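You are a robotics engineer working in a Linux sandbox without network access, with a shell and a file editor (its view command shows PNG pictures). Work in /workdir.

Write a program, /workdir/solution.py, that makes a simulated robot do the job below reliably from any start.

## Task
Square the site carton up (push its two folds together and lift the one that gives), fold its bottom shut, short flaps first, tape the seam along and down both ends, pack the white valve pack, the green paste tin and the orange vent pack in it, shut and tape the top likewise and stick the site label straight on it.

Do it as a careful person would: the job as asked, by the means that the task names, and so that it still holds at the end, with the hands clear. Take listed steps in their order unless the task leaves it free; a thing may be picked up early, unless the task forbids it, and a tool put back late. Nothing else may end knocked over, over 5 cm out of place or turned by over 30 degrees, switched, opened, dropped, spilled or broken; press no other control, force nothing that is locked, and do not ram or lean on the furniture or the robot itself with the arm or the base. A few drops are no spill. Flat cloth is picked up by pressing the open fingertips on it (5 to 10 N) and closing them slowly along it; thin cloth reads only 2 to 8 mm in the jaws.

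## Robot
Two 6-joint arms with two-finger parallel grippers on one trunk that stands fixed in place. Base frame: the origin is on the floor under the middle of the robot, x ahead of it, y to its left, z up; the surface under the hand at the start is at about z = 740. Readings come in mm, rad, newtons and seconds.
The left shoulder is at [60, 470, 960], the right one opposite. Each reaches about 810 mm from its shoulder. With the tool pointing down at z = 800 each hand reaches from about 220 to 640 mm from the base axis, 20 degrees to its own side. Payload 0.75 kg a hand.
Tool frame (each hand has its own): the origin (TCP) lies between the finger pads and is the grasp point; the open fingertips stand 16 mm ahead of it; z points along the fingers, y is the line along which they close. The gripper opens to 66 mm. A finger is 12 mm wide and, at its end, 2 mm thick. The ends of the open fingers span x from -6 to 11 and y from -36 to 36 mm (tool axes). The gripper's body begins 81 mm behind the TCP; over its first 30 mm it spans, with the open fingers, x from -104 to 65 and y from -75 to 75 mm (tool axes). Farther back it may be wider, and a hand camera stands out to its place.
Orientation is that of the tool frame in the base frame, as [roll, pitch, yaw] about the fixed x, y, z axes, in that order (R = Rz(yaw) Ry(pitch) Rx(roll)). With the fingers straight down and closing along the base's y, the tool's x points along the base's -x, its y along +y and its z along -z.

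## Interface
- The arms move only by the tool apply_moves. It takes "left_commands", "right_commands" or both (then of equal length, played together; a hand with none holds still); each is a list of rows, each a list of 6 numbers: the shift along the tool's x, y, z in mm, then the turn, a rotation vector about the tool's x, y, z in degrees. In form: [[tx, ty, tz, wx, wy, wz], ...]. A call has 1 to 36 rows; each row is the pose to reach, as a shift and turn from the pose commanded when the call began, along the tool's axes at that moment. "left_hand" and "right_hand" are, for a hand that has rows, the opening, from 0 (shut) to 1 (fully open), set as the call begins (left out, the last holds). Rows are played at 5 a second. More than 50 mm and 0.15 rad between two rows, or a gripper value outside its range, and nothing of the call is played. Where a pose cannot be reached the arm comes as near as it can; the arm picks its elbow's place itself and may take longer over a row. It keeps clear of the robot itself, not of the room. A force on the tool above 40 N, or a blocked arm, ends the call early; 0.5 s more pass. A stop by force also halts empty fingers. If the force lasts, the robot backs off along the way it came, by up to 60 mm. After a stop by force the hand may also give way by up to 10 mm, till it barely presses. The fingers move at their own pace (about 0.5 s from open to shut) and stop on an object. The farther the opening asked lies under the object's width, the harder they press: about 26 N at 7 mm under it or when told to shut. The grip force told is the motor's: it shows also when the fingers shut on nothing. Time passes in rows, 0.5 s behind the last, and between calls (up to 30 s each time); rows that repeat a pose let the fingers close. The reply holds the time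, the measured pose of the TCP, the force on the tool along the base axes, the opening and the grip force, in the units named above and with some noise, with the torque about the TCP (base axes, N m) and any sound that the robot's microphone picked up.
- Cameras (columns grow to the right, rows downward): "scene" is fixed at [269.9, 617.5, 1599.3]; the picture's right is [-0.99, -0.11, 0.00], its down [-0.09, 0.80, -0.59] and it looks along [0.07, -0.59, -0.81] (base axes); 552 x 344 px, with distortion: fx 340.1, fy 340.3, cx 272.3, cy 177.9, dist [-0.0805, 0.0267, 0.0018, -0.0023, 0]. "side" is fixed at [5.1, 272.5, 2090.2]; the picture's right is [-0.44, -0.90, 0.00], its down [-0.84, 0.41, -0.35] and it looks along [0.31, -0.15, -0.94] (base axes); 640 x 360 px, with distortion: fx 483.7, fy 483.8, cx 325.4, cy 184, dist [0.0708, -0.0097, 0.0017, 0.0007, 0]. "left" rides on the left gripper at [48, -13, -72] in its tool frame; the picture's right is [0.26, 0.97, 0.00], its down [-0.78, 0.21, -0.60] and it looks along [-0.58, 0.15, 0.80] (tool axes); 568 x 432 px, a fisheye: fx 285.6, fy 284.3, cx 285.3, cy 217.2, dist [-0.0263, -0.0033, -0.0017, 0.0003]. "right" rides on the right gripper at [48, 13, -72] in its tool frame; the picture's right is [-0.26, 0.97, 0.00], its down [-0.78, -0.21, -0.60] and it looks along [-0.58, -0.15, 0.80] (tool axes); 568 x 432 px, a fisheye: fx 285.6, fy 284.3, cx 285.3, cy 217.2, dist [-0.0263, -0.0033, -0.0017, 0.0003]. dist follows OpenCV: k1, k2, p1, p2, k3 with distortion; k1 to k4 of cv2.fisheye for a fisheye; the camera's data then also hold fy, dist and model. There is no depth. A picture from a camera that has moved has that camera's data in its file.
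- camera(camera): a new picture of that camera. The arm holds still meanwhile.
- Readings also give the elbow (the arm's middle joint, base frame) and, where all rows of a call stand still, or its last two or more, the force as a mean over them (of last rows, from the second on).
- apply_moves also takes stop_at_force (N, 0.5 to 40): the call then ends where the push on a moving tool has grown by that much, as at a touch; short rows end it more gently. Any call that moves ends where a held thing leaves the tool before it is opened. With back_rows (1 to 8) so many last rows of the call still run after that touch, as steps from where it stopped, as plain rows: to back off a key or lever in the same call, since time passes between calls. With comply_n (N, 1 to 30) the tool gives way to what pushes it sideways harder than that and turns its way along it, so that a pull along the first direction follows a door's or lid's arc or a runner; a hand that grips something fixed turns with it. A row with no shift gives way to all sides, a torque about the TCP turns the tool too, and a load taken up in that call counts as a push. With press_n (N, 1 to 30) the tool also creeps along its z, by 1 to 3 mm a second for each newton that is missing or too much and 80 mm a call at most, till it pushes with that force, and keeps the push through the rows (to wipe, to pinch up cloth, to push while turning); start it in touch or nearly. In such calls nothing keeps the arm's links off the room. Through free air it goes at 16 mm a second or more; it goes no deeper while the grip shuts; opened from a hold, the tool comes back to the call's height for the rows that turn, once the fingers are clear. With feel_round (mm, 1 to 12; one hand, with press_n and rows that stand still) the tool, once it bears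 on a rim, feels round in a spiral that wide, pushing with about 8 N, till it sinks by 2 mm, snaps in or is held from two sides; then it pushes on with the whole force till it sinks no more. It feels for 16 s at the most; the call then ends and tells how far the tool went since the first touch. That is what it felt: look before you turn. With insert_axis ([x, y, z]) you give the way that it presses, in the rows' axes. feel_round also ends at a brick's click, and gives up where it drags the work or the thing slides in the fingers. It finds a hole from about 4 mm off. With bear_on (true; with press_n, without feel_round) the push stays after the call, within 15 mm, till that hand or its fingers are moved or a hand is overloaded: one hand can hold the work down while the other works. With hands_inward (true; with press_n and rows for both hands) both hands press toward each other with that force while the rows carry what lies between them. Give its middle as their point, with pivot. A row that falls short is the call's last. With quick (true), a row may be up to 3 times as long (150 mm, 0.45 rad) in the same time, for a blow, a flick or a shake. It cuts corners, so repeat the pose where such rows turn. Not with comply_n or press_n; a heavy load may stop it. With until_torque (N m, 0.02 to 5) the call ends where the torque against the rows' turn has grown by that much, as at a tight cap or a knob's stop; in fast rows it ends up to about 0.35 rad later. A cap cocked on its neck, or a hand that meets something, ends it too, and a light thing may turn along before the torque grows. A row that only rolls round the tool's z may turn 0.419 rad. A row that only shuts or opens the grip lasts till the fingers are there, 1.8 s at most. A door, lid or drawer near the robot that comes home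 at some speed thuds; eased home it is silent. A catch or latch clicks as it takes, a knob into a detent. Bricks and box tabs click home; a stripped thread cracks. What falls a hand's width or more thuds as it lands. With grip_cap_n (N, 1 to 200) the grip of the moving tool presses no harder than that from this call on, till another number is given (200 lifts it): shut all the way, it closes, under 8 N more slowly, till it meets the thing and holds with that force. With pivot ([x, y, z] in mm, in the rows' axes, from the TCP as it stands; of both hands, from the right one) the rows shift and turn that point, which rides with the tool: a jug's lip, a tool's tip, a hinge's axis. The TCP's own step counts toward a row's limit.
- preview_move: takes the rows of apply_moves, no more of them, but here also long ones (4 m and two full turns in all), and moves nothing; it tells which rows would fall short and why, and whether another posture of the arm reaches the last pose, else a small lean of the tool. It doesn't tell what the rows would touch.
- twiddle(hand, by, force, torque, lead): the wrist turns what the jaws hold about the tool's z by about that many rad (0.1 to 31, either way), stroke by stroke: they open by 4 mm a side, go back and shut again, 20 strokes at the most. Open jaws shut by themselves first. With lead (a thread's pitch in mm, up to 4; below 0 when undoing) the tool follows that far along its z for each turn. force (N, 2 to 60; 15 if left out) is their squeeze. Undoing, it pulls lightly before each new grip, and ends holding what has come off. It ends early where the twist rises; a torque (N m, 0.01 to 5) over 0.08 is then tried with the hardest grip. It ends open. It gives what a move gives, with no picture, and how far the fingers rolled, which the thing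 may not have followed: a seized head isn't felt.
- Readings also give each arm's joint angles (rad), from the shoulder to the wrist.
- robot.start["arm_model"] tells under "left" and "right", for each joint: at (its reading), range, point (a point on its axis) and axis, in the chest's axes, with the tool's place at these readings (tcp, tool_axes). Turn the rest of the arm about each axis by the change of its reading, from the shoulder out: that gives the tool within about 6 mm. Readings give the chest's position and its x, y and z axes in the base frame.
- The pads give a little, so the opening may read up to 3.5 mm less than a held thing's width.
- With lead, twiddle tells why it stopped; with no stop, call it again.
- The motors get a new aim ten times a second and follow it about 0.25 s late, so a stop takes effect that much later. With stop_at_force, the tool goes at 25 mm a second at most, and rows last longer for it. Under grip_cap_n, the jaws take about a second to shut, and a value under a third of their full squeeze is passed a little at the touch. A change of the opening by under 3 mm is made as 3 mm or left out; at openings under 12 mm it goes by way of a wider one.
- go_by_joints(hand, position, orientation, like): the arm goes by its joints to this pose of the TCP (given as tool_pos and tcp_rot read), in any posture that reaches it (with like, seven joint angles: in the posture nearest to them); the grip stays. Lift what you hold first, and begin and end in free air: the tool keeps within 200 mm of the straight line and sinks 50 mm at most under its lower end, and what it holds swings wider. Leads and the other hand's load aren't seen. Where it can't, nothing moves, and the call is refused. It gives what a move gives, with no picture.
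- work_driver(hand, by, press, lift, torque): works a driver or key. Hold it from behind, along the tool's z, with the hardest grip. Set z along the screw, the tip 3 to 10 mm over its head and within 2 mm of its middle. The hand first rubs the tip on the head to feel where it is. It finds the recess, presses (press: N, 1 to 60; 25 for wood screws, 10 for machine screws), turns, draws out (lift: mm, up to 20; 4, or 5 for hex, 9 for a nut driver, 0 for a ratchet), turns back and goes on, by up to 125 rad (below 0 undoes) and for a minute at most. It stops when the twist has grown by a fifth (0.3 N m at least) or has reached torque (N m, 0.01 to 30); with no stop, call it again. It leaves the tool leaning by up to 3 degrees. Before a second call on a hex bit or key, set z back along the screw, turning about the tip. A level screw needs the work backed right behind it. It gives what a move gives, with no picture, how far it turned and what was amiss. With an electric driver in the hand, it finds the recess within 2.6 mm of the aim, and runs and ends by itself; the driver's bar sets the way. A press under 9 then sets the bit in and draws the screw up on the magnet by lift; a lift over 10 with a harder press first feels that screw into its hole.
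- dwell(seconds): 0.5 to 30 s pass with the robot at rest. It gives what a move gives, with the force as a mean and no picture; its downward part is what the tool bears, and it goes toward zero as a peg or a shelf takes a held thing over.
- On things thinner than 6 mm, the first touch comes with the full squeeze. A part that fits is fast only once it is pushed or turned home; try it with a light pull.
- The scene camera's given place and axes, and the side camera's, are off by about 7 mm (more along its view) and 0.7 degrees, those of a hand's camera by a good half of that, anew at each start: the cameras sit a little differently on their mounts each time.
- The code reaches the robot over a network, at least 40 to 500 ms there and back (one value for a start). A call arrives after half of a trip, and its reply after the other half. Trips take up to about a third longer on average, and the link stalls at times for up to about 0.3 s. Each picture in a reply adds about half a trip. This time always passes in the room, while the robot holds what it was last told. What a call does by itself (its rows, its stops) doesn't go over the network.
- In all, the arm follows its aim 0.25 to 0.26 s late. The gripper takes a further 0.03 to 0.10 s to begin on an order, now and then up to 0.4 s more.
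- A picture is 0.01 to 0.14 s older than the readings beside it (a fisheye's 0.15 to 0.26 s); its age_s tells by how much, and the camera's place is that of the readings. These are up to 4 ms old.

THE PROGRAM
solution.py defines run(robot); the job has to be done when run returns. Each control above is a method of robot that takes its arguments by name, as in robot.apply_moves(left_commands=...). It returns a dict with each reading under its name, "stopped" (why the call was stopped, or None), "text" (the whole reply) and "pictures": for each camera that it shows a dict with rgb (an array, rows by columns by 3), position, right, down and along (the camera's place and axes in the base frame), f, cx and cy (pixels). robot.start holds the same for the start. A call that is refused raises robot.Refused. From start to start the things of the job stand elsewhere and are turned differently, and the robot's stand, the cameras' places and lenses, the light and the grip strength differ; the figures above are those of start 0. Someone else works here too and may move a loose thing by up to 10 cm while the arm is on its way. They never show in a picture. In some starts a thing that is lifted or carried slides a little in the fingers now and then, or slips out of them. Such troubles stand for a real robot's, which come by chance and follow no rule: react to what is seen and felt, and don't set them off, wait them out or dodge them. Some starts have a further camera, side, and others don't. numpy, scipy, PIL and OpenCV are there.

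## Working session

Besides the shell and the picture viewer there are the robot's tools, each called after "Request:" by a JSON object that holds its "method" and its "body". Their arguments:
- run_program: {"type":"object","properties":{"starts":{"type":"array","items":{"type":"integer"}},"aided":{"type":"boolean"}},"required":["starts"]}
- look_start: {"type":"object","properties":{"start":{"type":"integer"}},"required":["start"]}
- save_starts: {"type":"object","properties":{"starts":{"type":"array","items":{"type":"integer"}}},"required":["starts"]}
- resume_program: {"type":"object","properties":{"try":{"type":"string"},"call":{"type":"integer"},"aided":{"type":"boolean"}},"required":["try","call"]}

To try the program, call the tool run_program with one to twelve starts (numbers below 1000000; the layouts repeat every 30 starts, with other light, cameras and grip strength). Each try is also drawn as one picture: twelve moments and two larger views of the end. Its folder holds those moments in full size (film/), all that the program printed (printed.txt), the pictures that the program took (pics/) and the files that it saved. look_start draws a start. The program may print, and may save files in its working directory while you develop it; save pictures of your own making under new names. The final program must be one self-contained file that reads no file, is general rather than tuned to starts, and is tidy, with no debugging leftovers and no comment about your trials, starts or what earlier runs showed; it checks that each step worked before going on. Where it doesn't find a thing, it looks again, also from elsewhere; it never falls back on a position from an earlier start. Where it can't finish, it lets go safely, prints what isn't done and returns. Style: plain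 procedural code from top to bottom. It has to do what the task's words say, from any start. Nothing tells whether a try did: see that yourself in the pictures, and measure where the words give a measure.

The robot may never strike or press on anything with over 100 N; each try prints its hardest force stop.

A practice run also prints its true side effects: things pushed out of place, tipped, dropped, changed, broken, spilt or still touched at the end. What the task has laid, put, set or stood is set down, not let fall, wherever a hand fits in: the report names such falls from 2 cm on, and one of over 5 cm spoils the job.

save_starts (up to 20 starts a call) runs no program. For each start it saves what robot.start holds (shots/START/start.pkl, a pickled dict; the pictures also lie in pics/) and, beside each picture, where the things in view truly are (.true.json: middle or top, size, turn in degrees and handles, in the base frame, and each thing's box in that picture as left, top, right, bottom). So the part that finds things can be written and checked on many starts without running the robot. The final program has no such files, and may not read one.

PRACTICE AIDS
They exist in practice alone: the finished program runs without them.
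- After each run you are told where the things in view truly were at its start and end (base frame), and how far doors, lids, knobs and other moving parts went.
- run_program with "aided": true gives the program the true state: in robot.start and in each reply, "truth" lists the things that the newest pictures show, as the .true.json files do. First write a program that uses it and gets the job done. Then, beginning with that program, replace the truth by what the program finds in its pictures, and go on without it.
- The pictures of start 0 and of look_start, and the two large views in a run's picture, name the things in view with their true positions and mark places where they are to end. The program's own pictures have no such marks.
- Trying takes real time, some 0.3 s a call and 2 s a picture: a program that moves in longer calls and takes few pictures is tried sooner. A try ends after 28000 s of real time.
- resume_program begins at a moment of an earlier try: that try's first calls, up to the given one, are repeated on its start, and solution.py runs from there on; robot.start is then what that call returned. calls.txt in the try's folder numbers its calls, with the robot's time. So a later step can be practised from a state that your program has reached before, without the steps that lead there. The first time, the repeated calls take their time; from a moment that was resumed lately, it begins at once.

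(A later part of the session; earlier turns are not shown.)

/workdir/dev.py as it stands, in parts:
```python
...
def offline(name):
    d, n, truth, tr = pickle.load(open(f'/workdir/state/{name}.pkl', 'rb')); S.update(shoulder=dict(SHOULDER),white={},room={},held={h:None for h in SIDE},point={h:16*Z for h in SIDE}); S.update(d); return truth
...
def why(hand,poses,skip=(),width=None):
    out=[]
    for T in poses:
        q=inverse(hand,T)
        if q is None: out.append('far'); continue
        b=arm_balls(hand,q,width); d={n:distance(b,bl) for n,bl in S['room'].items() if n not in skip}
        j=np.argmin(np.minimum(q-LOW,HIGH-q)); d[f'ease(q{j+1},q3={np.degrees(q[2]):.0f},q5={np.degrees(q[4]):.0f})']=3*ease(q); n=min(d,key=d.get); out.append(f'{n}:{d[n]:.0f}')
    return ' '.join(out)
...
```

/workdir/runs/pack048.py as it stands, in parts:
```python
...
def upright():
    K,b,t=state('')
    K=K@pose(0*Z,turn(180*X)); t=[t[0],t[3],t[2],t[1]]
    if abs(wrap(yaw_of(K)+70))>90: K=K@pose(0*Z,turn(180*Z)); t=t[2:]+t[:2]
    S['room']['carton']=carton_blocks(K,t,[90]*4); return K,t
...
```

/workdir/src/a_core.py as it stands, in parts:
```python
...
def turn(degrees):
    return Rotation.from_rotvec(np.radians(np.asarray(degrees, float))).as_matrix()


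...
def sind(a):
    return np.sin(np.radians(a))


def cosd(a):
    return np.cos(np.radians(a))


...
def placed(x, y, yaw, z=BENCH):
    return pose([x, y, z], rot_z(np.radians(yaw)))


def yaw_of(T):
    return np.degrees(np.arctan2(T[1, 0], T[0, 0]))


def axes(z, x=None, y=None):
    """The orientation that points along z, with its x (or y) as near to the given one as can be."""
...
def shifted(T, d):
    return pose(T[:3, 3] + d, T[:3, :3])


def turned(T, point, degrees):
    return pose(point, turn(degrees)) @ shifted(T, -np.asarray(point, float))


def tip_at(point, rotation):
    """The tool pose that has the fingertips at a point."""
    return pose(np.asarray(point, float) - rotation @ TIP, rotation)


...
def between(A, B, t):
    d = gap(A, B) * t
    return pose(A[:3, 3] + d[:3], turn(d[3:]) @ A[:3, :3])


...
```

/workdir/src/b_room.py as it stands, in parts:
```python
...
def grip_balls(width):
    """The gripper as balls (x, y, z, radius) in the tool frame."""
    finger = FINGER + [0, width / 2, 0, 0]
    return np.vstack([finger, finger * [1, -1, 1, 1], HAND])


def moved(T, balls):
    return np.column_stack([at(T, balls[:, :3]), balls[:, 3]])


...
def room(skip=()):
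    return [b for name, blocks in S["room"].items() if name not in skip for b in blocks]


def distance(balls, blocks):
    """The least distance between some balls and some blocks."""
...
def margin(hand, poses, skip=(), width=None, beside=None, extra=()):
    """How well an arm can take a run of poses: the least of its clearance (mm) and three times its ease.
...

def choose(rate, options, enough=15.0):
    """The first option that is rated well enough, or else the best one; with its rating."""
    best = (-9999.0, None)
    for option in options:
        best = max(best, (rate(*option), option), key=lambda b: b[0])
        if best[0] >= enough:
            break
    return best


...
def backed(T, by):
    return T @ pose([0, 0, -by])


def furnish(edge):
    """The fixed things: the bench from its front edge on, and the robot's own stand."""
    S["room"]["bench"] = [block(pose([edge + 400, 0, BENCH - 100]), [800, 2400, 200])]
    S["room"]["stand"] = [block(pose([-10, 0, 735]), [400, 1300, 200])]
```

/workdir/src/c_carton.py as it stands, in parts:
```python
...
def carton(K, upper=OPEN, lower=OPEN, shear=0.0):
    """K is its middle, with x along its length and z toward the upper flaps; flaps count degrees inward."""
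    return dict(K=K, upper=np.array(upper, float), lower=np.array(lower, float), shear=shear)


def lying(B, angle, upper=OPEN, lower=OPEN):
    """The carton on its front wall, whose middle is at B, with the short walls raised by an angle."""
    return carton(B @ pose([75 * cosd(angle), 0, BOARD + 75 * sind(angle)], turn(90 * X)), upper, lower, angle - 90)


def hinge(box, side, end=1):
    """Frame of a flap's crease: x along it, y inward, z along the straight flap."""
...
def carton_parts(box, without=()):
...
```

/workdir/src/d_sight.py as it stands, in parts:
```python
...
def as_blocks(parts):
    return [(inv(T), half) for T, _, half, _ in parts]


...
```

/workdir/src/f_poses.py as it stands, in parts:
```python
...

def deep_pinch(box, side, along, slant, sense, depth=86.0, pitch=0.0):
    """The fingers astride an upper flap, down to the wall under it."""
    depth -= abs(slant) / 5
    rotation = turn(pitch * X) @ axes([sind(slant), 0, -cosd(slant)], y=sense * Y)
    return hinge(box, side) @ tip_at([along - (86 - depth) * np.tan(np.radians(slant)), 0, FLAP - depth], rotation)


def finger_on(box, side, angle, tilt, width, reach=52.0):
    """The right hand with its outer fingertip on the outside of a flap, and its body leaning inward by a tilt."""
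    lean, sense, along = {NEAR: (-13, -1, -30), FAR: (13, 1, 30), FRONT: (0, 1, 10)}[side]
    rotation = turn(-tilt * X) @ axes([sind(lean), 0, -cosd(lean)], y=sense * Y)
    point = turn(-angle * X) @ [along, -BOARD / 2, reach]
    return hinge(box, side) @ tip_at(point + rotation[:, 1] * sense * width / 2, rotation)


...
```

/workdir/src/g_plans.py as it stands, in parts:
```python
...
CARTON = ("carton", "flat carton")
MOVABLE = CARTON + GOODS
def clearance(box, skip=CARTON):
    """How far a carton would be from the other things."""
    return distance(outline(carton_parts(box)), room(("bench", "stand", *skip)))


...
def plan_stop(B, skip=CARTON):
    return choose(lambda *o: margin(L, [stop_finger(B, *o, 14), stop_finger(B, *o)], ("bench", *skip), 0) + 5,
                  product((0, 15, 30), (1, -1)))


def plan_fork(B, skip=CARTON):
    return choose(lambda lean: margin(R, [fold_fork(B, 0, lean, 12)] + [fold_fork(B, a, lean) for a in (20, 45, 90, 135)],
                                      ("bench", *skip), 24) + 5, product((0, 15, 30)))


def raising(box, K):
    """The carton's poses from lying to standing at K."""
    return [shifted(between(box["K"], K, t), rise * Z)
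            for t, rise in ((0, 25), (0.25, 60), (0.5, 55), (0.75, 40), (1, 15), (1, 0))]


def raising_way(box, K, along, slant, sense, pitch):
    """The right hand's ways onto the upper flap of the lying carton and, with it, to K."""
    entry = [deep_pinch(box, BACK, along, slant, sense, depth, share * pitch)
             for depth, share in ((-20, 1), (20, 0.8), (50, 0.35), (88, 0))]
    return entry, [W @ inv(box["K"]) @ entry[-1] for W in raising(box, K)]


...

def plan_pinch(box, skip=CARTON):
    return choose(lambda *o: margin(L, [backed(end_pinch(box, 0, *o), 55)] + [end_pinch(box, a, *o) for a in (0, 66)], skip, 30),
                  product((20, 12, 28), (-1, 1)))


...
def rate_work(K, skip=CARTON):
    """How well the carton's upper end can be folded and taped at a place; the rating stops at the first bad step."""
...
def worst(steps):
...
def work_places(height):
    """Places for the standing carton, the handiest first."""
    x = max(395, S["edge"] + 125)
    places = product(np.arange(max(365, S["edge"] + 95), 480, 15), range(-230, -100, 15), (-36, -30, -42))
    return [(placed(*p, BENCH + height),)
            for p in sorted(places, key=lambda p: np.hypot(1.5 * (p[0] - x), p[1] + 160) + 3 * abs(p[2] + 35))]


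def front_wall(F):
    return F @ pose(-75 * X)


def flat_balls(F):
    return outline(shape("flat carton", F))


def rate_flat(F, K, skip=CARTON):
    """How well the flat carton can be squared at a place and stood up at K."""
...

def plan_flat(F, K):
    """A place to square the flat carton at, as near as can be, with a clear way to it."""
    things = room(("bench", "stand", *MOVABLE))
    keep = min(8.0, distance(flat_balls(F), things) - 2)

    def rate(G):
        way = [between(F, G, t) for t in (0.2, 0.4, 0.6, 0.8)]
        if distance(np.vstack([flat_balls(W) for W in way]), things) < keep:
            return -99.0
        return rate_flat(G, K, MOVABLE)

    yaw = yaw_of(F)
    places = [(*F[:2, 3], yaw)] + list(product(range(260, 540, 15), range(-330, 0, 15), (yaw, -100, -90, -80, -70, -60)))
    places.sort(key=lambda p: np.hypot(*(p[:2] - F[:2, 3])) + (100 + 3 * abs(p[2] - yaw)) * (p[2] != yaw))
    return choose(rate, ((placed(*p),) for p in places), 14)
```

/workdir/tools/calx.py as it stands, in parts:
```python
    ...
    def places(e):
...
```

```bash
cd /workdir && python - <<'E'
s=open('/workdir/src/f_poses.py').read()
a=s.index('def deep_pinch'); b=s.index('def finger_on')
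s=s[:a]+'''def deep_pinch(box, side, along, lean, sense, short=0.0, pitch=0.0):
    """The fingers astride an upper flap and down to the wall under it, or short of that by some mm."""
    rotation = turn(pitch * X) @ axes([-sense * sind(lean), 0, -cosd(lean)], y=sense * Y)
    tip = [along + short * sense * sind(lean), 0, FLAP - 87 + 0.4 * abs(lean - 10) + short]
    return hinge(box, side) @ tip_at(tip, rotation)


'''+s[b:]
open('/workdir/src/f_poses.py','w').write(s)
E
cat > /tmp/e.py <<'E'
import sys; sys.path.insert(0,'/workdir')
from dev import *
offline('cal4'); S['room']={}; furnish(190); S['offset']={h:np.zeros(6) for h in SIDE}; S['shoulder']=dict(SHOULDER)
K=placed(410,-155,-36,867); box=lying(placed(400,0,-90),90)
ok=[]
EN=lambda box,side,*o:[deep_pinch(box,side,*o[:3],d,s*o[3]) for d,s in((108,1),(68,.8),(38,.35),(0,0))]
for side in (BACK,FAR):
  for o in product((0,-30,30,-60,60) if side==BACK else (0,-25,25),(10,0,20),(1,-1),(0,20,-20)):
    c=min(distance(moved(T,grip_balls(36)),as_blocks(carton_parts(box))) for T in EN(box,side,*o))
    if c>-3: ok.append((side,)+o)
print(len(ok))
def rate(box,side,*o):
    en=EN(box,side,*o)
    return margin(R,en+[W@inv(box['K'])@en[-1] for W in raising(box,K)],(),36)
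for side in (BACK,FAR):
 for yaw in(-60,-75,-90,-105):
  print('side',side,'yaw',yaw)
  for x in(530,490,450,410,370):
    print(x,' '.join('%4.0f'%choose(lambda *o:rate(lying(front_wall(placed(x,y,yaw)),90),*o),[o for o in ok if o[0]==side],25)[0] for y in range(-40,-340,-50)))
for p in((490,-240,-90),(450,-140,-90),(370,-190,-90),(450,-290,-90)):
    box=lying(front_wall(placed(*p)),90); m,o=choose(lambda *o:rate(box,*o),[o for o in ok if o[0]==1],25); en=EN(box,*o); print(p,o,why(R,en+[W@inv(box['K'])@en[-1] for W in raising(box,K)],(),36))
E
python /tmp/e.py
```

```text
114
side 1 yaw -60
530   44   44   44   44   36   36
490   30   31   31   31   29   29
450   23   23   23   22   23   23
410   16   15   15   15   13   13
370   -2   -2   -2   -2   -2   -2
side 1 yaw -75
530   44   44   44   44   44   44
490   26   26   26   26   26   26
450   22   22   22   22   22   22
410   16   16   16   16   15   15
370   -2   -2   -2   -2   -2   -2
side 1 yaw -90
530   25   30   44   44   44   44
490   32   36   36   36   36   36
450   22   22   22   22   22   22
410   16   16   16   16   16   16
370   -2   -2   -2   -2   -2   -2
side 1 yaw -105
530   17   28   37   26   26   26
490   24   32   38   44   44   44
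450   23   27   33   35   35   35
410   18   22   22   24   24   24
370    3   12   16   16   16   16
side 0 yaw -60
530  -50  -53  -57  -50  -50    6
490  -50  -50  -50  -59  -50  -38
450  -50  -50  -59  -57  -50  -38
410   -4   -4  -50  -50  -51  -50
370  -13  -13  -50  -53  -54  -50
side 0 yaw -75
530   20    7    7  -50  -50  -54
490   20    7    7    6  -50  -52
450   12   12    5    1  -50  -58
410   -7   -7   -7  -50  -50  -50
370  -20  -20  -20  -50  -50  -50
side 0 yaw -90
530   20   20   20   20    7    7
490   19   19   19   19    8  -50
450   -1   -1   -1   -1   -5  -50
410   -9   -9   -9   -9  -50  -50
370  -20  -20  -20  -20  -50  -50
side 0 yaw -105
530   20   20   20   20   20   20
490   19   20   20   20   20   18
450    0    0    0    0    0    0
410  -11  -11  -11  -11  -11  -11
370  -25  -25  -25  -25  -25  -50
(490, -240, -90) (1, 0, 10, 1, 20) stand:38 stand:70 stand:49 stand:36 stand:57 ease(q2,q3=111,q5=55):132 ease(q5,q3=99,q5=46):113 ease(q2,q3=79,q5=60):84 ease(q2,q3=52,q5=86):44 ease(q2,q3=55,q5=84):47
(450, -140, -90) (1, 0, 10, 1, 20) stand:23 stand:34 stand:44 stand:22 stand:47 ease(q2,q3=97,q5=62):112 ease(q2,q3=91,q5=52):101 ease(q2,q3=75,q5=63):78 ease(q2,q3=52,q5=86):44 ease(q2,q3=55,q5=84):47
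(370, -190, -90) (1, 60, 0, 1, 20) stand:24 stand:16 stand:-2 stand:22 stand:29 stand:108 ease(q5,q3=99,q5=46):114 ease(q2,q3=80,q5=59):86 ease(q2,q3=52,q5=88):43 ease(q2,q3=54,q5=86):47
(450, -290, -90) (1, 30, 10, 1, 20) stand:23 stand:34 stand:44 stand:22 stand:47 ease(q2,q3=117,q5=59):142 ease(q5,q3=104,q5=47):118 ease(q2,q3=83,q5=60):90 ease(q2,q3=53,q5=86):46 ease(q2,q3=56,q5=84):49
```

```bash
cd /workdir && python - <<'E'
s=open('/workdir/src/g_plans.py').read()
a=s.index('def raising_way'); b=s.index('def plan_pinch')
s=s[:a]+'''def raising_way(box, K, along, lean, sense):
    """The right hand's ways onto the upper flap of the lying carton and, with it, to K."""
    entry = [deep_pinch(box, BACK, along, lean, sense, *step) for step in ((108, 20), (68, 16), (38, 7), (0, 0))]
    return entry, [W @ inv(box["K"]) @ entry[-1] for W in raising(box, K)]


def plan_raising(box, K, skip=CARTON):
    def rate(*option):
        entry, carry = raising_way(box, K, *option)
        return margin(R, entry + carry + [backed(carry[-1], 105)], skip, 36)

    return choose(rate, product((0, 30, -30), (10, 0, 20), (1,)))


'''+s[b:]
open('/workdir/src/g_plans.py','w').write(s)
E
cat > /tmp/e.py <<'E'
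import sys; sys.path.insert(0,'/workdir')
from dev import *
def load(n):
    offline(f'cal{n}'); S.update(pickle.load(open(f'/workdir/data/found{n}.pkl','rb')))
for n in map(int,sys.argv[1:]):
    load(n); t0=time.time()
    m,(K,)=choose(lambda K:rate_work(K,MOVABLE),work_places(STILTS)); t1=time.time()
    F=S['at']['flat carton']; m2,(G,)=plan_flat(F,K); B=front_wall(G); sk=MOVABLE
    parts=[distance(flat_balls(G), room(("bench", "stand", *sk))),clearance(lying(B,135),sk),plan_stop(B,sk)[0],plan_fork(B,sk)[0],min(clearance(carton(W), sk) for W in raising(lying(B, 90), K)[1:4]),plan_raising(lying(B,90),K,sk)[0]]
    print(n,'edge %.0f'%S['edge'],'| flat %.0f'%m2,F[:2,3].round(),round(yaw_of(F)),'->',(G-F)[:2,3].round(),round(yaw_of(G)-yaw_of(F)),plan_stop(B,sk)[1],plan_fork(B,sk)[1],plan_raising(lying(B,90),K,sk)[1],np.round(parts),'%.0fs'%(time.time()-t1),flush=True)
E
(timeout 560 python /tmp/e.py $(seq 0 14) > /tmp/f0 &  timeout 560 python /tmp/e.py $(seq 15 29) > /tmp/f1; wait); cat /tmp/f0 /tmp/f1 | sed 's/\. / /g; s/\.\]/]/g; s/  */ /g'
```

```text
0 edge 194 | flat 11 [ 409 -125] -129 -> [ 1 35] 69 (15, 1) (0,) (-30, 10, 1) [17 19 11 32 75 11] 9s
1 edge 200 | flat 14 [ 314 -228] -74 -> [111 48] 14 (15, 1) (15,) (-30, 10, 1) [33 37 23 14 53 15] 18s
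2 edge 238 | flat 14 [ 471 -258] -64 -> [-1 18] 0 (0, 1) (15,) (0, 10, 1) [33 40 39 14 72 22] 0s
3 edge 244 | flat 15 [416 -52] -89 -> [9 7] 19 (0, 1) (0,) (0, 10, 1) [31 19 27 20 85 15] 3s
4 edge 238 | flat 15 [ 411 -155] -90 -> [-31 -25] -10 (0, 1) (0,) (30, 10, 1) [21 22 20 24 76 15] 5s
5 edge 244 | flat 14 [ 421 -190] -93 -> [-26 -5] 0 (0, 1) (0,) (30, 10, 1) [28 19 18 40 58 14] 0s
6 edge 292 | flat 12 [ 518 -299] -99 -> [-48 -1] 29 (0, 1) (0,) (0, 20, 1) [40 23 24 16 43 12] 8s
7 edge 248 | flat 14 [ 445 -184] -85 -> [-35 49] 5 (0, 1) (0,) (-30, 10, 1) [50 14 30 15 58 15] 4s
8 edge 340 | flat -1 [ 531 -239] -95 -> [-46 -1] 15 (0, 1) (0,) (0, 10, 1) [ 44 19 35 -1 71 -320] 10s
9 edge 296 | flat 8 [ 530 -285] -73 -> [-150 -0] -27 (0, -1) (0,) (0, 20, 1) [10 9 10 49 28 8] 4s
10 edge 296 | flat 11 [ 469 -106] -90 -> [-14 1] 20 (0, 1) (0,) (0, 20, 1) [53 41 26 16 88 11] 14s
11 edge 206 | flat 10 [ 303 -202] -92 -> [107 82] 22 (30, -1) (0,) (-30, 10, 1) [11 10 19 41 21 10] 22s
12 edge 290 | flat 15 [ 503 -225] -65 -> [-3 45] 0 (0, 1) (0,) (0, 20, 1) [15 16 30 16 62 16] 0s
13 edge 292 | flat 11 [ 536 -263] -61 -> [-111 -52] -19 (0, 1) (0,) (0, 20, 1) [25 15 18 36 33 11] 7s
14 edge 248 | flat 19 [ 482 -135] -71 -> [-27 -15] 11 (15, -1) (0,) (0, 10, 1) [23 22 38 39 61 19] 3s
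15 edge 242 | flat 15 [ 500 -102] -75 -> [ 0 -18] 0 (0, 1) (0,) (0, 10, 1) [ 47 15 22 24 117 23] 0s
16 edge 242 | flat 14 [ 428 -252] -130 -> [-3 12] 60 (0, 1) (30,) (-30, 10, 1) [41 14 23 20 65 15] 2s
17 edge 296 | flat 10 [ 468 -198] -89 -> [ 2 -12] 19 (0, 1) (15,) (0, 20, 1) [46 22 41 10 65 10] 15s
18 edge 238 | flat -0 [ 465 -142] -84 -> [-130 -8] 14 (15, 1) (0,) (0, 10, 1) [ 49 52 15 1 64 -15] 4s
19 edge 238 | flat 15 [ 429 -229] -69 -> [-4 34] 9 (15, 1) (0,) (-30, 10, 1) [46 47 31 15 68 15] 4s
20 edge 292 | flat 14 [ 476 -335] -96 -> [-36 20] 16 (0, -1) (0,) (0, 20, 1) [51 19 15 16 40 14] 1s
21 edge 290 | flat 13 [ 570 -292] -89 -> [-130 -38] 29 (15, -1) (15,) (-30, 20, 1) [57 16 17 14 13 13] 4s
22 edge 292 | flat 12 [469 -88] -85 -> [-29 43] 15 (0, 1) (0,) (0, 20, 1) [75 71 30 16 95 12] 9s
23 edge 344 | flat -0 [ 448 -237] -92 -> [-8 -3] 22 (0, 1) (0,) (0, 10, 1) [ 55 103 38 14 100 -320] 12s
24 edge 286 | flat 16 [ 398 -152] -95 -> [12 77] 0 (0, 1) (0,) (-30, 20, 1) [31 16 40 71 43 16] 2s
25 edge 290 | flat 13 [ 463 -204] -89 -> [ 7 -6] 19 (0, 1) (15,) (0, 20, 1) [40 22 41 20 62 13] 16s
26 edge 236 | flat 15 [ 369 -240] -88 -> [56 45] 18 (0, 1) (15,) (0, 10, 1) [19 19 21 16 41 15] 13s
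27 edge 296 | flat 8 [ 501 -203] -61 -> [-16 8] -9 (0, 1) (0,) (0, 20, 1) [28 22 42 39 62 8] 24s
28 edge 244 | flat 15 [ 495 -181] -78 -> [-70 1] 0 (0, 1) (0,) (-30, 10, 1) [50 15 27 15 94 15] 0s
29 edge 206 | flat 11 [ 351 -190] -74 -> [59 85] 14 (15, 1) (0,) (-30, 10, 1) [16 16 22 28 34 11] 16s
```

```bash
cd /workdir && python - <<'E'
s=open('/workdir/src/g_plans.py').read()
a=s.index('def raising_way'); b=s.index('def plan_pinch')
s=s[:a]+'''def onto_flap(box, side, *grip):
    """The right hand's way onto an upper flap, leaning a little while the fingers have room for that."""
    pitch = -1 if side == FRONT else 1 if box["K"][2, 2] < 0.5 else -1
    return [deep_pinch(box, side, *grip, short, pitch * lean) for short, lean in ((108, 20), (68, 16), (38, 7), (0, 0))]


def raising_way(box, K, nearer, *grip):
    """The right hand's ways onto the lying carton, with it to K or nearer than that, and off it."""
    K = shifted(K, nearer * np.array([-0.4, -0.9, 0]))
    entry = onto_flap(box, BACK, *grip)
    return entry, [W @ inv(box["K"]) @ entry[-1] for W in raising(box, K)], onto_flap(carton(K), BACK, *grip)[-2::-1]


def plan_raising(box, K, skip=CARTON):
    return choose(lambda *o: margin(R, sum(raising_way(box, K, *o), []), skip, 36),
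                  product((0, 30, 60), (0, 30, -30), (10, 0, 20), (1,)))


'''+s[b:]
s=s.replace("pitch = -1 if side == FRONT else 1 if box[\"K\"][2, 2] < 0.5 else -1","pitch = -1 if side == BACK and box[\"K\"][2, 2] > 0.5 else 1")
open('/workdir/src/g_plans.py','w').write(s)
E
(timeout 560 python /tmp/e.py $(seq 0 14) > /tmp/f0 &  timeout 560 python /tmp/e.py $(seq 15 29) > /tmp/f1; wait); cat /tmp/f0 /tmp/f1 | sed 's/\. / /g; s/\.\]/]/g; s/  */ /g'
```

```text
0 edge 194 | flat 11 [ 409 -125] -129 -> [ 1 35] 69 (15, 1) (0,) (0, -30, 10, 1) [17 19 11 32 75 11] 23s
1 edge 200 | flat 14 [ 314 -228] -74 -> [111 48] 14 (15, 1) (15,) (0, -30, 10, 1) [33 37 23 14 53 15] 60s
2 edge 238 | flat 14 [ 471 -258] -64 -> [-1 18] 0 (0, 1) (15,) (0, 0, 10, 1) [33 40 39 14 72 22] 0s
3 edge 244 | flat 16 [416 -52] -89 -> [9 7] 19 (0, 1) (0,) (0, 0, 0, 1) [31 19 27 20 85 16] 12s
4 edge 238 | flat 15 [ 411 -155] -90 -> [-31 -25] -10 (0, 1) (0,) (0, 30, 10, 1) [21 22 20 24 76 15] 19s
5 edge 244 | flat 14 [ 421 -190] -93 -> [-26 -5] 0 (0, 1) (0,) (0, 30, 10, 1) [28 19 18 40 58 14] 1s
6 edge 292 | flat 16 [ 518 -299] -99 -> [-48 -1] 29 (0, 1) (0,) (0, 0, 10, 1) [40 23 24 16 43 22] 3s
7 edge 248 | flat 14 [ 445 -184] -85 -> [-35 49] 5 (0, 1) (0,) (0, -30, 10, 1) [50 14 30 15 58 15] 11s
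8 edge 340 | flat 17 [ 531 -239] -95 -> [-76 -1] 0 (0, -1) (0,) (0, 30, 20, 1) [24 19 17 29 73 18] 0s
9 edge 296 | flat 9 [ 530 -285] -73 -> [-135 30] -17 (0, 1) (0,) (0, 30, 10, 1) [35 9 27 51 36 9] 10s
10 edge 296 | flat 14 [ 469 -106] -90 -> [-29 -14] -10 (0, 1) (0,) (0, 0, 10, 1) [32 14 19 25 97 25] 9s
11 edge 206 | flat 10 [ 303 -202] -92 -> [107 82] 22 (30, -1) (0,) (0, -30, 0, 1) [11 10 19 41 21 11] 65s
12 edge 290 | flat 15 [ 503 -225] -65 -> [-3 45] 0 (0, 1) (0,) (0, 0, 10, 1) [15 16 30 16 62 28] 0s
13 edge 292 | flat 15 [ 536 -263] -61 -> [-96 -7] 0 (0, 1) (0,) (0, 0, 10, 1) [36 17 34 16 33 15] 1s
14 edge 248 | flat 19 [ 482 -135] -71 -> [-27 -15] 11 (15, -1) (0,) (0, 0, 10, 1) [23 22 38 39 61 19] 6s
15 edge 242 | flat 15 [ 500 -102] -75 -> [ 0 -18] 0 (0, 1) (0,) (0, 0, 10, 1) [ 47 15 22 24 117 30] 0s
16 edge 242 | flat 14 [ 428 -252] -130 -> [-3 12] 60 (0, 1) (30,) (0, 0, 0, 1) [41 14 23 20 65 16] 4s
17 edge 296 | flat 17 [ 468 -198] -89 -> [2 3] 19 (0, 1) (0,) (0, 0, 10, 1) [36 22 37 17 61 22] 11s
18 edge 238 | flat -0 [ 465 -142] -84 -> [-130 -8] 14 (15, 1) (0,) (0, 0, 10, 1) [ 49 52 15 1 64 -15] 8s
19 edge 238 | flat 15 [ 429 -229] -69 -> [-4 34] 9 (15, 1) (0,) (0, -30, 10, 1) [46 47 31 15 68 15] 10s
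20 edge 292 | flat 14 [ 476 -335] -96 -> [-81 50] 0 (0, 1) (0,) (0, 30, 0, 1) [96 17 14 69 34 16] 1s
21 edge 290 | flat 13 [ 570 -292] -89 -> [-130 -38] 29 (15, -1) (15,) (0, -30, 20, 1) [57 16 17 14 13 13] 11s
22 edge 292 | flat 15 [469 -88] -85 -> [-44 13] 0 (0, 1) (0,) (0, 0, 10, 1) [38 31 44 16 83 15] 0s
23 edge 344 | flat 22 [ 448 -237] -92 -> [0 0] 0 (0, 1) (0,) (30, 0, 10, 1) [47 22 27 25 72 22] 0s
24 edge 286 | flat 15 [ 398 -152] -95 -> [ -3 -28] 0 (0, 1) (0,) (0, 30, 10, 1) [19 17 31 52 79 15] 1s
25 edge 290 | flat 15 [ 463 -204] -89 -> [-38 -6] 9 (0, 1) (0,) (0, 0, 0, 1) [54 19 39 15 64 16] 9s
26 edge 236 | flat 16 [ 369 -240] -88 -> [56 45] 18 (0, 1) (15,) (0, 0, 0, 1) [19 19 21 16 41 16] 40s
27 edge 296 | flat 22 [ 501 -203] -61 -> [-16 -7] 0 (0, 1) (0,) (0, 0, 10, 1) [22 60 28 37 81 23] 0s
28 edge 244 | flat 15 [ 495 -181] -78 -> [-70 1] 0 (0, 1) (0,) (0, 0, 0, 1) [50 15 27 15 94 16] 0s
29 edge 206 | flat 11 [ 351 -190] -74 -> [59 85] 14 (15, 1) (0,) (0, -30, 10, 1) [16 16 22 28 34 11] 49s
```

```bash
cd /workdir && sed -i "s/    load(n); t0=time.time()/    load(n); t0=time.time(); gun=S['room'].pop('tape gun')/; s/np.round(parts),/np.round(parts),'gun',S['at']['tape gun'][:2,3].round(),'needs',min(d for d in range(0,400,20) if S['room'].update(gun=as_blocks(shape('tape gun',shifted(S['at']['tape gun'],-d*Y)))) or min(plan_fork(B,sk)[0],distance(flat_balls(G),S['room']['gun']))>=20 or d==380),/" /tmp/e.py && sed -i 's/for p in places), 14)/for p in places), 20)/; s/def choose(rate, options, enough=15.0)/def choose(rate, options, enough=20.0)/' src/g_plans.py src/b_room.py
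(timeout 560 python /tmp/e.py $(seq 0 14) > /tmp/f0 &  timeout 560 python /tmp/e.py $(seq 15 29) > /tmp/f1; wait); cat /tmp/f0 /tmp/f1 | sed 's/\. / /g; s/\.\]/]/g; s/  */ /g'
```

```text
0 edge 194 | flat 21 [ 409 -125] -129 -> [ 1 -70] 29 (0, 1) (0,) (0, 0, 10, 1) [79 45 21 79 95 21] gun [ 406 -429] needs 140 3s
1 edge 200 | flat 22 [ 314 -228] -74 -> [141 -27] 0 (0, 1) (0,) (0, 0, 10, 1) [51 23 25 87 69 22] gun [ 478 -482] needs 120 22s
2 edge 238 | flat 22 [ 471 -258] -64 -> [0 0] 0 (0, 1) (0,) (0, 0, 10, 1) [39 47 47 53 77 22] gun [ 463 -562] needs 20 0s
3 edge 244 | flat 22 [416 -52] -89 -> [ 24 -53] 0 (0, 1) (0,) (0, 0, 10, 1) [106 24 24 75 123 22] gun [ 423 -380] needs 100 2s
4 edge 238 | flat 22 [ 411 -155] -90 -> [ 29 -55] 0 (0, 1) (0,) (0, 0, 10, 1) [107 26 24 107 80 22] gun [ 414 -482] needs 100 3s
5 edge 244 | flat 21 [ 421 -190] -93 -> [-11 -5] -7 (0, 1) (0,) (0, 0, 10, 1) [33 24 22 78 52 21] gun [ 507 -509] needs 0 12s
6 edge 292 | flat 22 [ 518 -299] -99 -> [-48 -1] 29 (0, 1) (0,) (0, 0, 10, 1) [40 23 24 68 43 22] gun [ 478 -625] needs 20 3s
7 edge 248 | flat 22 [ 445 -184] -85 -> [ -5 -41] 0 (0, 1) (0,) (0, 0, 10, 1) [ 94 23 23 110 80 22] gun [ 460 -466] needs 140 1s
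8 edge 340 | flat 22 [ 531 -239] -95 -> [-91 -1] 0 (0, 1) (0,) (30, 0, 10, 1) [101 29 22 108 76 22] gun [ 517 -534] needs 0 1s
9 edge 296 | flat 22 [ 530 -285] -73 -> [-75 -0] 0 (0, 1) (0,) (0, 0, 10, 1) [35 24 36 83 41 22] gun [ 505 -559] needs 100 0s
10 edge 296 | flat 27 [ 469 -106] -90 -> [ 1 -59] 0 (0, 1) (0,) (0, 0, 10, 1) [113 31 28 84 111 27] gun [ 472 -434] needs 100 1s
11 edge 206 | flat 20 [ 303 -202] -92 -> [122 -53] 0 (0, 1) (0,) (0, 30, 10, 1) [ 44 43 24 107 72 20] gun [ 391 -497] needs 160 18s
12 edge 290 | flat 28 [ 503 -225] -65 -> [0 0] 0 (0, 1) (0,) (0, 0, 10, 1) [53 28 45 36 78 30] gun [ 528 -490] needs 80 0s
13 edge 292 | flat 19 [ 536 -263] -61 -> [-81 -52] 1 (0, 1) (0,) (0, -30, 20, 1) [77 39 21 52 39 19] gun [ 576 -588] needs 100 16s
14 edge 248 | flat 23 [ 482 -135] -71 -> [ 3 -105] 0 (0, 1) (0,) (0, 0, 10, 1) [62 31 32 66 85 23] gun [ 510 -494] needs 80 3s
15 edge 242 | flat 26 [ 500 -102] -75 -> [ 0 -33] 0 (0, 1) (0,) (0, 0, 10, 1) [ 49 26 31 57 122 30] gun [ 464 -467] needs 20 0s
16 edge 242 | flat 20 [ 428 -252] -130 -> [ 12 -18] 50 (0, 1) (0,) (0, -30, 10, 1) [39 30 34 84 74 20] gun [ 439 -549] needs 100 6s
17 edge 296 | flat 22 [ 468 -198] -89 -> [-13 -57] 0 (0, 1) (0,) (0, 0, 10, 1) [110 28 22 111 72 23] gun [ 474 -525] needs 100 1s
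18 edge 238 | flat 21 [ 465 -142] -84 -> [-25 -83] 0 (0, 1) (0,) (0, 0, 10, 1) [100 21 23 110 78 21] gun [ 438 -433] needs 180 1s
19 edge 238 | flat 20 [ 429 -229] -69 -> [ 26 -41] 0 (0, 1) (0,) (0, 0, 10, 1) [77 31 41 77 73 20] gun [ 510 -495] needs 120 3s
20 edge 292 | flat 19 [ 476 -335] -96 -> [-36 110] 36 (0, 1) (0,) (0, -30, 10, 1) [20 25 22 52 38 19] gun [ 494 -644] needs 0 21s
21 edge 290 | flat 13 [ 570 -292] -89 -> [-130 -38] 29 (15, -1) (0,) (0, -30, 20, 1) [57 16 17 60 19 13] gun [ 537 -632] needs 60 9s
22 edge 292 | flat 22 [469 -88] -85 -> [-29 -2] 0 (0, 1) (0,) (0, 0, 10, 1) [ 89 25 39 69 109 22] gun [ 505 -384] needs 80 0s
23 edge 344 | flat 22 [ 448 -237] -92 -> [0 0] 0 (0, 1) (0,) (30, 0, 10, 1) [ 92 22 27 111 72 22] gun [ 543 -542] needs 0 0s
24 edge 286 | flat 21 [ 398 -152] -95 -> [ 42 -73] 0 (0, -1) (0,) (0, 0, 10, 1) [ 92 21 30 102 74 22] gun [ 530 -457] needs 80 6s
25 edge 290 | flat 22 [ 463 -204] -89 -> [ -8 -51] 0 (0, -1) (0,) (0, 0, 10, 1) [103 22 23 111 68 23] gun [ 467 -533] needs 100 1s
26 edge 236 | flat 22 [ 369 -240] -88 -> [86 -0] 28 (0, 1) (0,) (0, -30, 10, 1) [36 35 33 56 47 22] gun [ 453 -512] needs 40 72s
27 edge 296 | flat 22 [ 501 -203] -61 -> [-16 -7] 0 (0, 1) (0,) (0, 0, 10, 1) [22 60 28 40 81 23] gun [ 556 -573] needs 0 0s
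28 edge 244 | flat 22 [ 495 -181] -78 -> [-10 -29] 0 (0, 1) (0,) (0, 0, 10, 1) [24 22 24 84 92 25] gun [ 514 -494] needs 120 0s
29 edge 206 | flat 22 [ 351 -190] -74 -> [104 -50] 0 (0, 1) (0,) (0, 0, 10, 1) [36 28 28 87 79 22] gun [ 434 -430] needs 120 13s
```

```bash
cd /workdir && python - <<'E'
s=open('/workdir/src/g_plans.py').read()
s=s.replace("product((0, 15, 30), (1, -1)))","product((0, 15, 30, 42), (1, -1)))")
a=s.index('def plan_flat')
s=s[:a]+'''def clear_slide(F, G, skip):
    things = room(("bench", "stand", *skip))
    keep = min(12.0, distance(flat_balls(F), things) - 2)
    return distance(np.vstack([flat_balls(between(F, G, t)) for t in (0.2, 0.4, 0.6, 0.8, 1)]), things) >= keep


def slides(F):
    """Places to slide the flat carton to, the nearest first."""
    shifts = sorted(product(range(-180, 181, 15), repeat=2), key=lambda d: np.hypot(*d))
    return [(shifted(F, [*d, 0]),) for d in shifts if 385 < F[0, 3] + d[0] < 540 and -330 < F[1, 3] + d[1] < -40]


def plan_flat(F, K, skip):
    """A place to square the flat carton at without turning it."""
    return choose(lambda G: rate_flat(G, K, skip) if clear_slide(F, G, skip) else -99.0, slides(F), 17)
'''
open('/workdir/src/g_plans.py','w').write(s)
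E
cat > /tmp/e.py <<'E'
import sys; sys.path.insert(0,'/workdir')
from dev import *
def load(n):
    offline(f'cal{n}'); S.update(pickle.load(open(f'/workdir/data/found{n}.pkl','rb')))
sk=MOVABLE+('tape gun',)
for n in map(int,sys.argv[1:]):
    load(n); t0=time.time()
    m,(K,)=choose(lambda K:rate_work(K,MOVABLE),work_places(STILTS)); t1=time.time()
    F=S['at']['flat carton']; m2,(G,)=plan_flat(F,K,sk); B=front_wall(G)
    parts=[distance(flat_balls(G), room(("bench", "stand", *sk))),clearance(lying(B,135),sk),plan_stop(B,sk)[0],plan_fork(B,sk)[0],min(clearance(carton(W), sk) for W in raising(lying(B, 90), K)[1:4]),plan_raising(lying(B,90),K,sk)[0]]
    print(n,'| flat %.0f'%m2,F[:2,3].round(),round(yaw_of(F)),'->',(G-F)[:2,3].round(),plan_stop(B,sk)[1],plan_fork(B,sk)[1],plan_raising(lying(B,90),K,sk)[1],np.round(parts),'with gun %.0f'%rate_flat(G,K,MOVABLE),'%.0fs'%(time.time()-t1),flush=True)
E
(timeout 560 python /tmp/e.py $(seq 0 14) > /tmp/f0 &  timeout 560 python /tmp/e.py $(seq 15 29) > /tmp/f1; wait); cat /tmp/f0 /tmp/f1 | sed 's/\. / /g; s/\.\]/]/g; s/  */ /g'
```

```text
0 | flat -4 [ 409 -125] -129 -> [0 0] (0, 1) (15,) (0, 0, 10, 1) [ 32 -4 -315 35 91 -320] with gun -4 0s
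1 | flat 22 [ 314 -228] -74 -> [135 -30] (0, 1) (0,) (0, -30, 10, 1) [57 25 29 90 71 22] with gun -2 4s
2 | flat 22 [ 471 -258] -64 -> [0 0] (0, 1) (0,) (0, 0, 10, 1) [39 47 47 53 77 22] with gun 11 0s
3 | flat 17 [416 -52] -89 -> [ 15 -45] (0, 1) (0,) (0, 0, 10, 1) [ 97 17 20 75 113 20] with gun -9 1s
4 | flat 17 [ 411 -155] -90 -> [ 15 -45] (0, 1) (0,) (0, -30, 10, 1) [ 97 17 20 108 76 18] with gun -9 1s
5 | flat 16 [ 421 -190] -93 -> [-15 -30] (0, 1) (0,) (0, 30, 0, 1) [ 17 31 34 100 54 16] with gun 16 4s
6 | flat -3 [ 518 -299] -99 -> [0 0] (0, 1) (0,) (0, 0, 10, 1) [ 61 -3 -315 94 10 40] with gun -3 0s
7 | flat 22 [ 445 -184] -85 -> [ 0 -45] (0, 1) (0,) (0, 0, 10, 1) [ 98 22 26 109 81 22] with gun -2 1s
8 | flat 22 [ 531 -239] -95 -> [-90 0] (0, 1) (0,) (30, 0, 10, 1) [100 28 22 108 75 22] with gun 22 1s
9 | flat 22 [ 530 -285] -73 -> [-75 0] (0, 1) (0,) (0, 0, 10, 1) [35 24 36 83 41 22] with gun -9 0s
10 | flat 19 [ 469 -106] -90 -> [ 0 -45] (0, 1) (0,) (0, 0, 10, 1) [ 99 19 21 80 105 26] with gun -9 0s
11 | flat 19 [ 303 -202] -92 -> [120 -45] (0, -1) (0,) (0, 30, 10, 1) [ 47 38 22 110 72 19] with gun -2 2s
12 | flat 28 [ 503 -225] -65 -> [0 0] (0, 1) (0,) (0, 0, 10, 1) [53 28 45 36 78 30] with gun -9 0s
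13 | flat 22 [ 536 -263] -61 -> [-75 -45] (0, 1) (0,) (0, 0, 10, 1) [68 26 24 52 36 22] with gun 0 0s
14 | flat 18 [ 482 -135] -71 -> [ 0 -90] (0, 1) (0,) (0, 0, 10, 1) [63 18 22 67 79 23] with gun -8 2s
15 | flat 24 [ 500 -102] -75 -> [ 0 -30] (0, 1) (0,) (0, 0, 10, 1) [ 49 24 29 56 122 30] with gun 18 0s
16 | flat -0 [ 428 -252] -130 -> [15 30] (0, 1) (0,) (0, 0, 0, 1) [ 34 -0 -315 31 82 40] with gun -0 0s
17 | flat 18 [ 468 -198] -89 -> [ 0 -45] (0, 1) (0,) (0, 0, 10, 1) [ 98 18 20 104 64 25] with gun -9 0s
18 | flat 19 [ 465 -142] -84 -> [-15 -90] (0, -1) (0,) (0, 0, 10, 1) [106 27 19 108 81 22] with gun -6 1s
19 | flat 20 [ 429 -229] -69 -> [ 15 -15] (0, 1) (0,) (0, -30, 10, 1) [69 23 37 84 64 20] with gun -16 1s
20 | flat 14 [ 476 -335] -96 -> [-90 45] (0, -1) (0,) (0, 30, 10, 1) [103 22 20 103 36 14] with gun 14 1s
21 | flat 4 [ 570 -292] -89 -> [-165 -15] (0, 1) (0,) (0, 0, 10, 1) [ 71 7 4 123 8 15] with gun 4 1s
22 | flat 19 [469 -88] -85 -> [-15 -15] (0, 1) (0,) (0, 0, 10, 1) [ 89 19 33 68 111 22] with gun -9 0s
23 | flat 22 [ 448 -237] -92 -> [0 0] (0, 1) (0,) (30, 0, 10, 1) [ 92 22 27 111 72 22] with gun 22 0s
24 | flat 19 [ 398 -152] -95 -> [ 15 -75] (0, 1) (0,) (0, 30, 20, 1) [104 21 29 95 84 19] with gun -2 3s
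25 | flat 17 [ 463 -204] -89 -> [ 0 -45] (0, -1) (0,) (0, 0, 10, 1) [ 97 17 22 107 63 24] with gun -9 0s
26 | flat 12 [ 369 -240] -88 -> [ 30 -75] (0, -1) (0,) (0, -30, 10, 1) [ 97 19 14 122 49 12] with gun -2 2s
27 | flat 21 [ 501 -203] -61 -> [-15 0] (0, 1) (0,) (0, 0, 10, 1) [21 56 26 39 79 23] with gun 21 0s
28 | flat 23 [ 495 -181] -78 -> [-15 -30] (0, 1) (0,) (0, 0, 10, 1) [29 23 25 86 93 24] with gun -15 0s
29 | flat 19 [ 351 -190] -74 -> [ 90 -45] (0, 1) (0,) (0, -30, 10, 1) [51 22 25 93 77 19] with gun -2 3s
```

```bash
cd /workdir && cut -c1-110 runs/051_start4/printed.txt; echo; cut -c1-150 runs/043_start4/printed.txt; cat >> src/g_plans.py <<'E'


def on_flat(F, hand, along, tilt, heading):
    """Open fingertips on the flat carton; the tool points along a heading, tilted from upright."""
    way = np.array([cosd(heading), sind(heading), 0])
    return tip_at(at(F, [along, 0, 9 + 5 * sind(tilt)]), axes(way * sind(tilt) - Z * cosd(tilt), x=-way))


def plan_press(hand, places, alongs):
    """Poses for a hand that stays on one spot of the flat carton through some places."""
    def way(along, tilt):
        heading = np.degrees(np.arctan2(*(at(places[-1], along * X) - SHOULDER[hand][:3, 3])[1::-1]))
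        return [on_flat(F, hand, along, tilt, heading) for F in places]

    rating, option = choose(lambda *o: margin(hand, way(*o), ("bench", *CARTON), 66),
                            ((along, tilt) for tilt in (0, 15, 30) for along in alongs), 12)
    return rating, way(*option)


def turning(F, by):
    return [turned(F, F[:3, 3], by * t * Z) for t in np.linspace(0, 1, 5)]


def plan_turn(F, by, skip):
    """A place where both hands can turn the flat carton."""
    def rate(G):
        return worst((lambda: distance(np.vstack([flat_balls(W) for W in turning(G, by)]), room(("bench", "stand", *skip))),
                      lambda: 99 if clear_slide(F, G, skip) else -99,
                      lambda: plan_press(L, turning(G, by), (-120, -150))[0], lambda: plan_press(R, turning(G, by), (100,))[0]))

    return choose(rate, slides(F, S["edge"] + 70), 12)
E
python - <<'E'
s=open('/workdir/src/g_plans.py').read()
s=s.replace("def slides(F):","def slides(F, nearest=385):").replace("if 385 < F","if nearest < F").replace("range(-180, 181, 15)","range(-210, 211, 15)")
open('/workdir/src/g_plans.py','w').write(s)
E
cat > /tmp/e.py <<'E'
import sys; sys.path.insert(0,'/workdir')
from dev import *
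def load(n):
    offline(f'cal{n}'); S.update(pickle.load(open(f'/workdir/data/found{n}.pkl','rb')))
sk=MOVABLE+('tape gun',)
for n in (0,6,16,21,20,26):
    load(n); m,(K,)=choose(lambda K:rate_work(K,MOVABLE),work_places(STILTS)); F=S['at']['flat carton']
    for yaw in(-80,-70,-60):
        t0=time.time(); m,(G,)=plan_turn(F,yaw-yaw_of(F),sk); G2=turning(G,yaw-yaw_of(F))[-1]; m2,(H,)=plan_flat(G2,K,sk)
        print(n,yaw,'turn %.0f'%m,G[:2,3].round(),'flat %.0f'%m2,H[:2,3].round(),'slide R %.0f'%plan_press(R,[F,G],(0,40,80))[0],'%.0fs'%(time.time()-t0))
E
python /tmp/e.py
```

```text
start [ 415. -150.] -90.0 0 [-681.7  -58.3  342.6] [380.7 -68.3 338.2]
['bench:10', 'bench:12']
pressed 30 [ 416. -150.] -90.0 0 [-118.1   -1.4   14.4] [98.9  0.3 12. ]
 turn 12 [ 417.3 -149.6] -79.0 0 [-120.1   -0.8   14.2] [99.1 -1.2 12.2]
 turn 25 [ 417.5 -152.5] -66.0 0 [-121.7   -1.6   14.1] [96.9  0.4 12.1]
 turn 10 [ 418.1 -149.8] -76.0 0 [-117.8   -0.1   14.5] [98.6 -8.5 12.1]
 turn 0 [ 420.4 -151.3] -82.0 0 [-114.5    1.1   14.1] [ 99.  -15.7  12.1]
 L alone -30 x [ 413.7 -142.1] -81.0 0 [-116.5   -0.8   14.2] [105.7 -15.5  40.2]
free [ 411.7 -142.1] -81.0 0 [-111.2   18.2   35.8] [106.  -13.4  40.2]
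['tin:-6', 'bench:12']
pressed 45 [ 412.7 -143.1] -81.0 0 [-118.5    1.3   15.8] [98.6 -1.5 11.8]
Traceback (most recent call last):
  File "solution.py", line 17, in run
    follow({h:[turned(p[h],F[:3,3],a*Z)] for h in p},40,push=D); C(f' turn {a}')
    ~~~~~~^^^^^^^^^^^^^^^^^^^^^^^^^^^^^^^^^^^^^^^^^^^^^^^^^^^^^
  File "/workdir/src/a_core.py", line 304, in follow
    paths[hand] = solved(hand, way[:1] + [between(a, b, (i + 1) / parts)
                  ~~~~~~^^^^^^^^^^^^^^^^^^^^^^^^^^^^^^^^^^^^^^^^^^^^^^^^
  File "/workdir/src/a_core.py", line 294, in solved
    raise Trouble(f"the {hand} arm cannot reach along its way")
dev.Trouble: the left arm cannot reach along its way

start K [ 405.2 -133.3  866.4] yaw -13.6 tilt 0.1 bot [90.  90.3 90.  90.2] top [ 0.3 -2.9 12.   0. ] wall 90.4 err 1 
  [call 381 stopped: stopped in row 4 (right hand): the held thing left the tool; the commanded pose is now the measured  ]
turned K [ 402.2 -143.7  866.4] yaw -34.4 tilt 0.0 bot [89.9 90.3 89.9 90.2] top [ 0.3 -3.6 12.   0. ] wall 90.3 err 1 
(np.float64(23.67433227394713), 35, -1, 0) (np.float64(23.861150610385966), 35, -1, 0)
squeezed K [ 404.9 -141.4  866.4] yaw -33.3 tilt 0.1 bot [89.9 90.2 89.9 90.2] top [ 0.3 -3.5 12.  -0. ] wall 90.3 err 1 
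2 off [ 0.1  3.  -1.1 -1.6  0.2  2. ]
  [call 398 stopped: stopped in row 16 (left hand): the held thing left the tool; the commanded pose is now the measured  ]
4 off [ 0.1  2.3  3.  -0.1 -1.4  1.3]
6 off [ 5.   4.4  6.   0.5 -6.7  1.1]
7 off [ 7.3  3.7  7.5  1.2 -6.7  1. ]
8 off [ 7.   3.6  8.8  1.9 -3.5  0.3]
down K [ 408.  -141.7  792.4] yaw -112.6 tilt 179.9 bot [89.9 90.2 89.9 90.1] top [ 0.3 -3.5 12.  -0. ] wall 90.1 err 1 
CHECKPOINT fl4 try 043_start4 call 417
(np.float64(88.73764124098918), 3, 0, -1)
w 2.6
shifted K [ 407.3 -130.7  792.7] yaw -40.1 tilt 179.8 bot [89.8 90.1 89.8 90.1] top [ 0.3 -4.6 12.  -0. ] wall 90.1 err 1 
free K [ 407.2 -130.5  792.5] yaw -39.9 tilt 179.9 bot [89.8 90.1 89.8 90.1] top [ 0.3 -4.6 12.  -0. ] wall 90.1 err 1 
CHECKPOINT fm4 try 043_start4 call 431
0 -80 turn 31 [ 409. -125.] flat 15 [ 409. -170.] slide R 83 3s
0 -70 turn 22 [ 409. -125.] flat 11 [ 409. -140.] slide R 83 2s
0 -60 turn 15 [ 394. -125.] flat 10 [409. -80.] slide R 83 1s
6 -80 turn 15 [ 413. -254.] flat 16 [ 428. -194.] slide R 82 7s
6 -70 turn 15 [ 413. -254.] flat 20 [ 443. -254.] slide R 82 1s
6 -60 turn 14 [ 413. -254.] flat 21 [ 443. -239.] slide R 82 1s
16 -80 turn 17 [ 368. -192.] flat 22 [ 443. -267.] slide R 107 2s
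16 -70 turn 17 [ 368. -192.] flat 19 [ 443. -252.] slide R 107 2s
16 -60 turn 16 [ 368. -192.] flat 15 [ 443. -222.] slide R 107 4s
21 -80 turn 14 [ 375. -292.] flat 7 [ 435. -322.] slide R 53 1s
21 -70 turn 14 [ 375. -292.] flat 6 [ 405. -307.] slide R 53 1s
21 -60 turn 16 [ 375. -292.] flat 13 [ 435. -322.] slide R 53 1s
20 -80 turn 12 [ 401. -245.] flat 16 [ 431. -320.] slide R 102 3s
20 -70 turn 7 [ 401. -245.] flat 21 [ 446. -305.] slide R 102 3s
20 -60 turn 7 [ 371. -290.] flat 16 [ 431. -215.] slide R 86 3s
26 -80 turn 17 [ 369. -240.] flat 16 [ 429. -315.] slide R 96 3s
26 -70 turn 17 [ 369. -240.] flat 18 [ 444. -240.] slide R 96 3s
26 -60 turn 17 [ 369. -240.] flat 21 [ 444. -240.] slide R 96 2s
```

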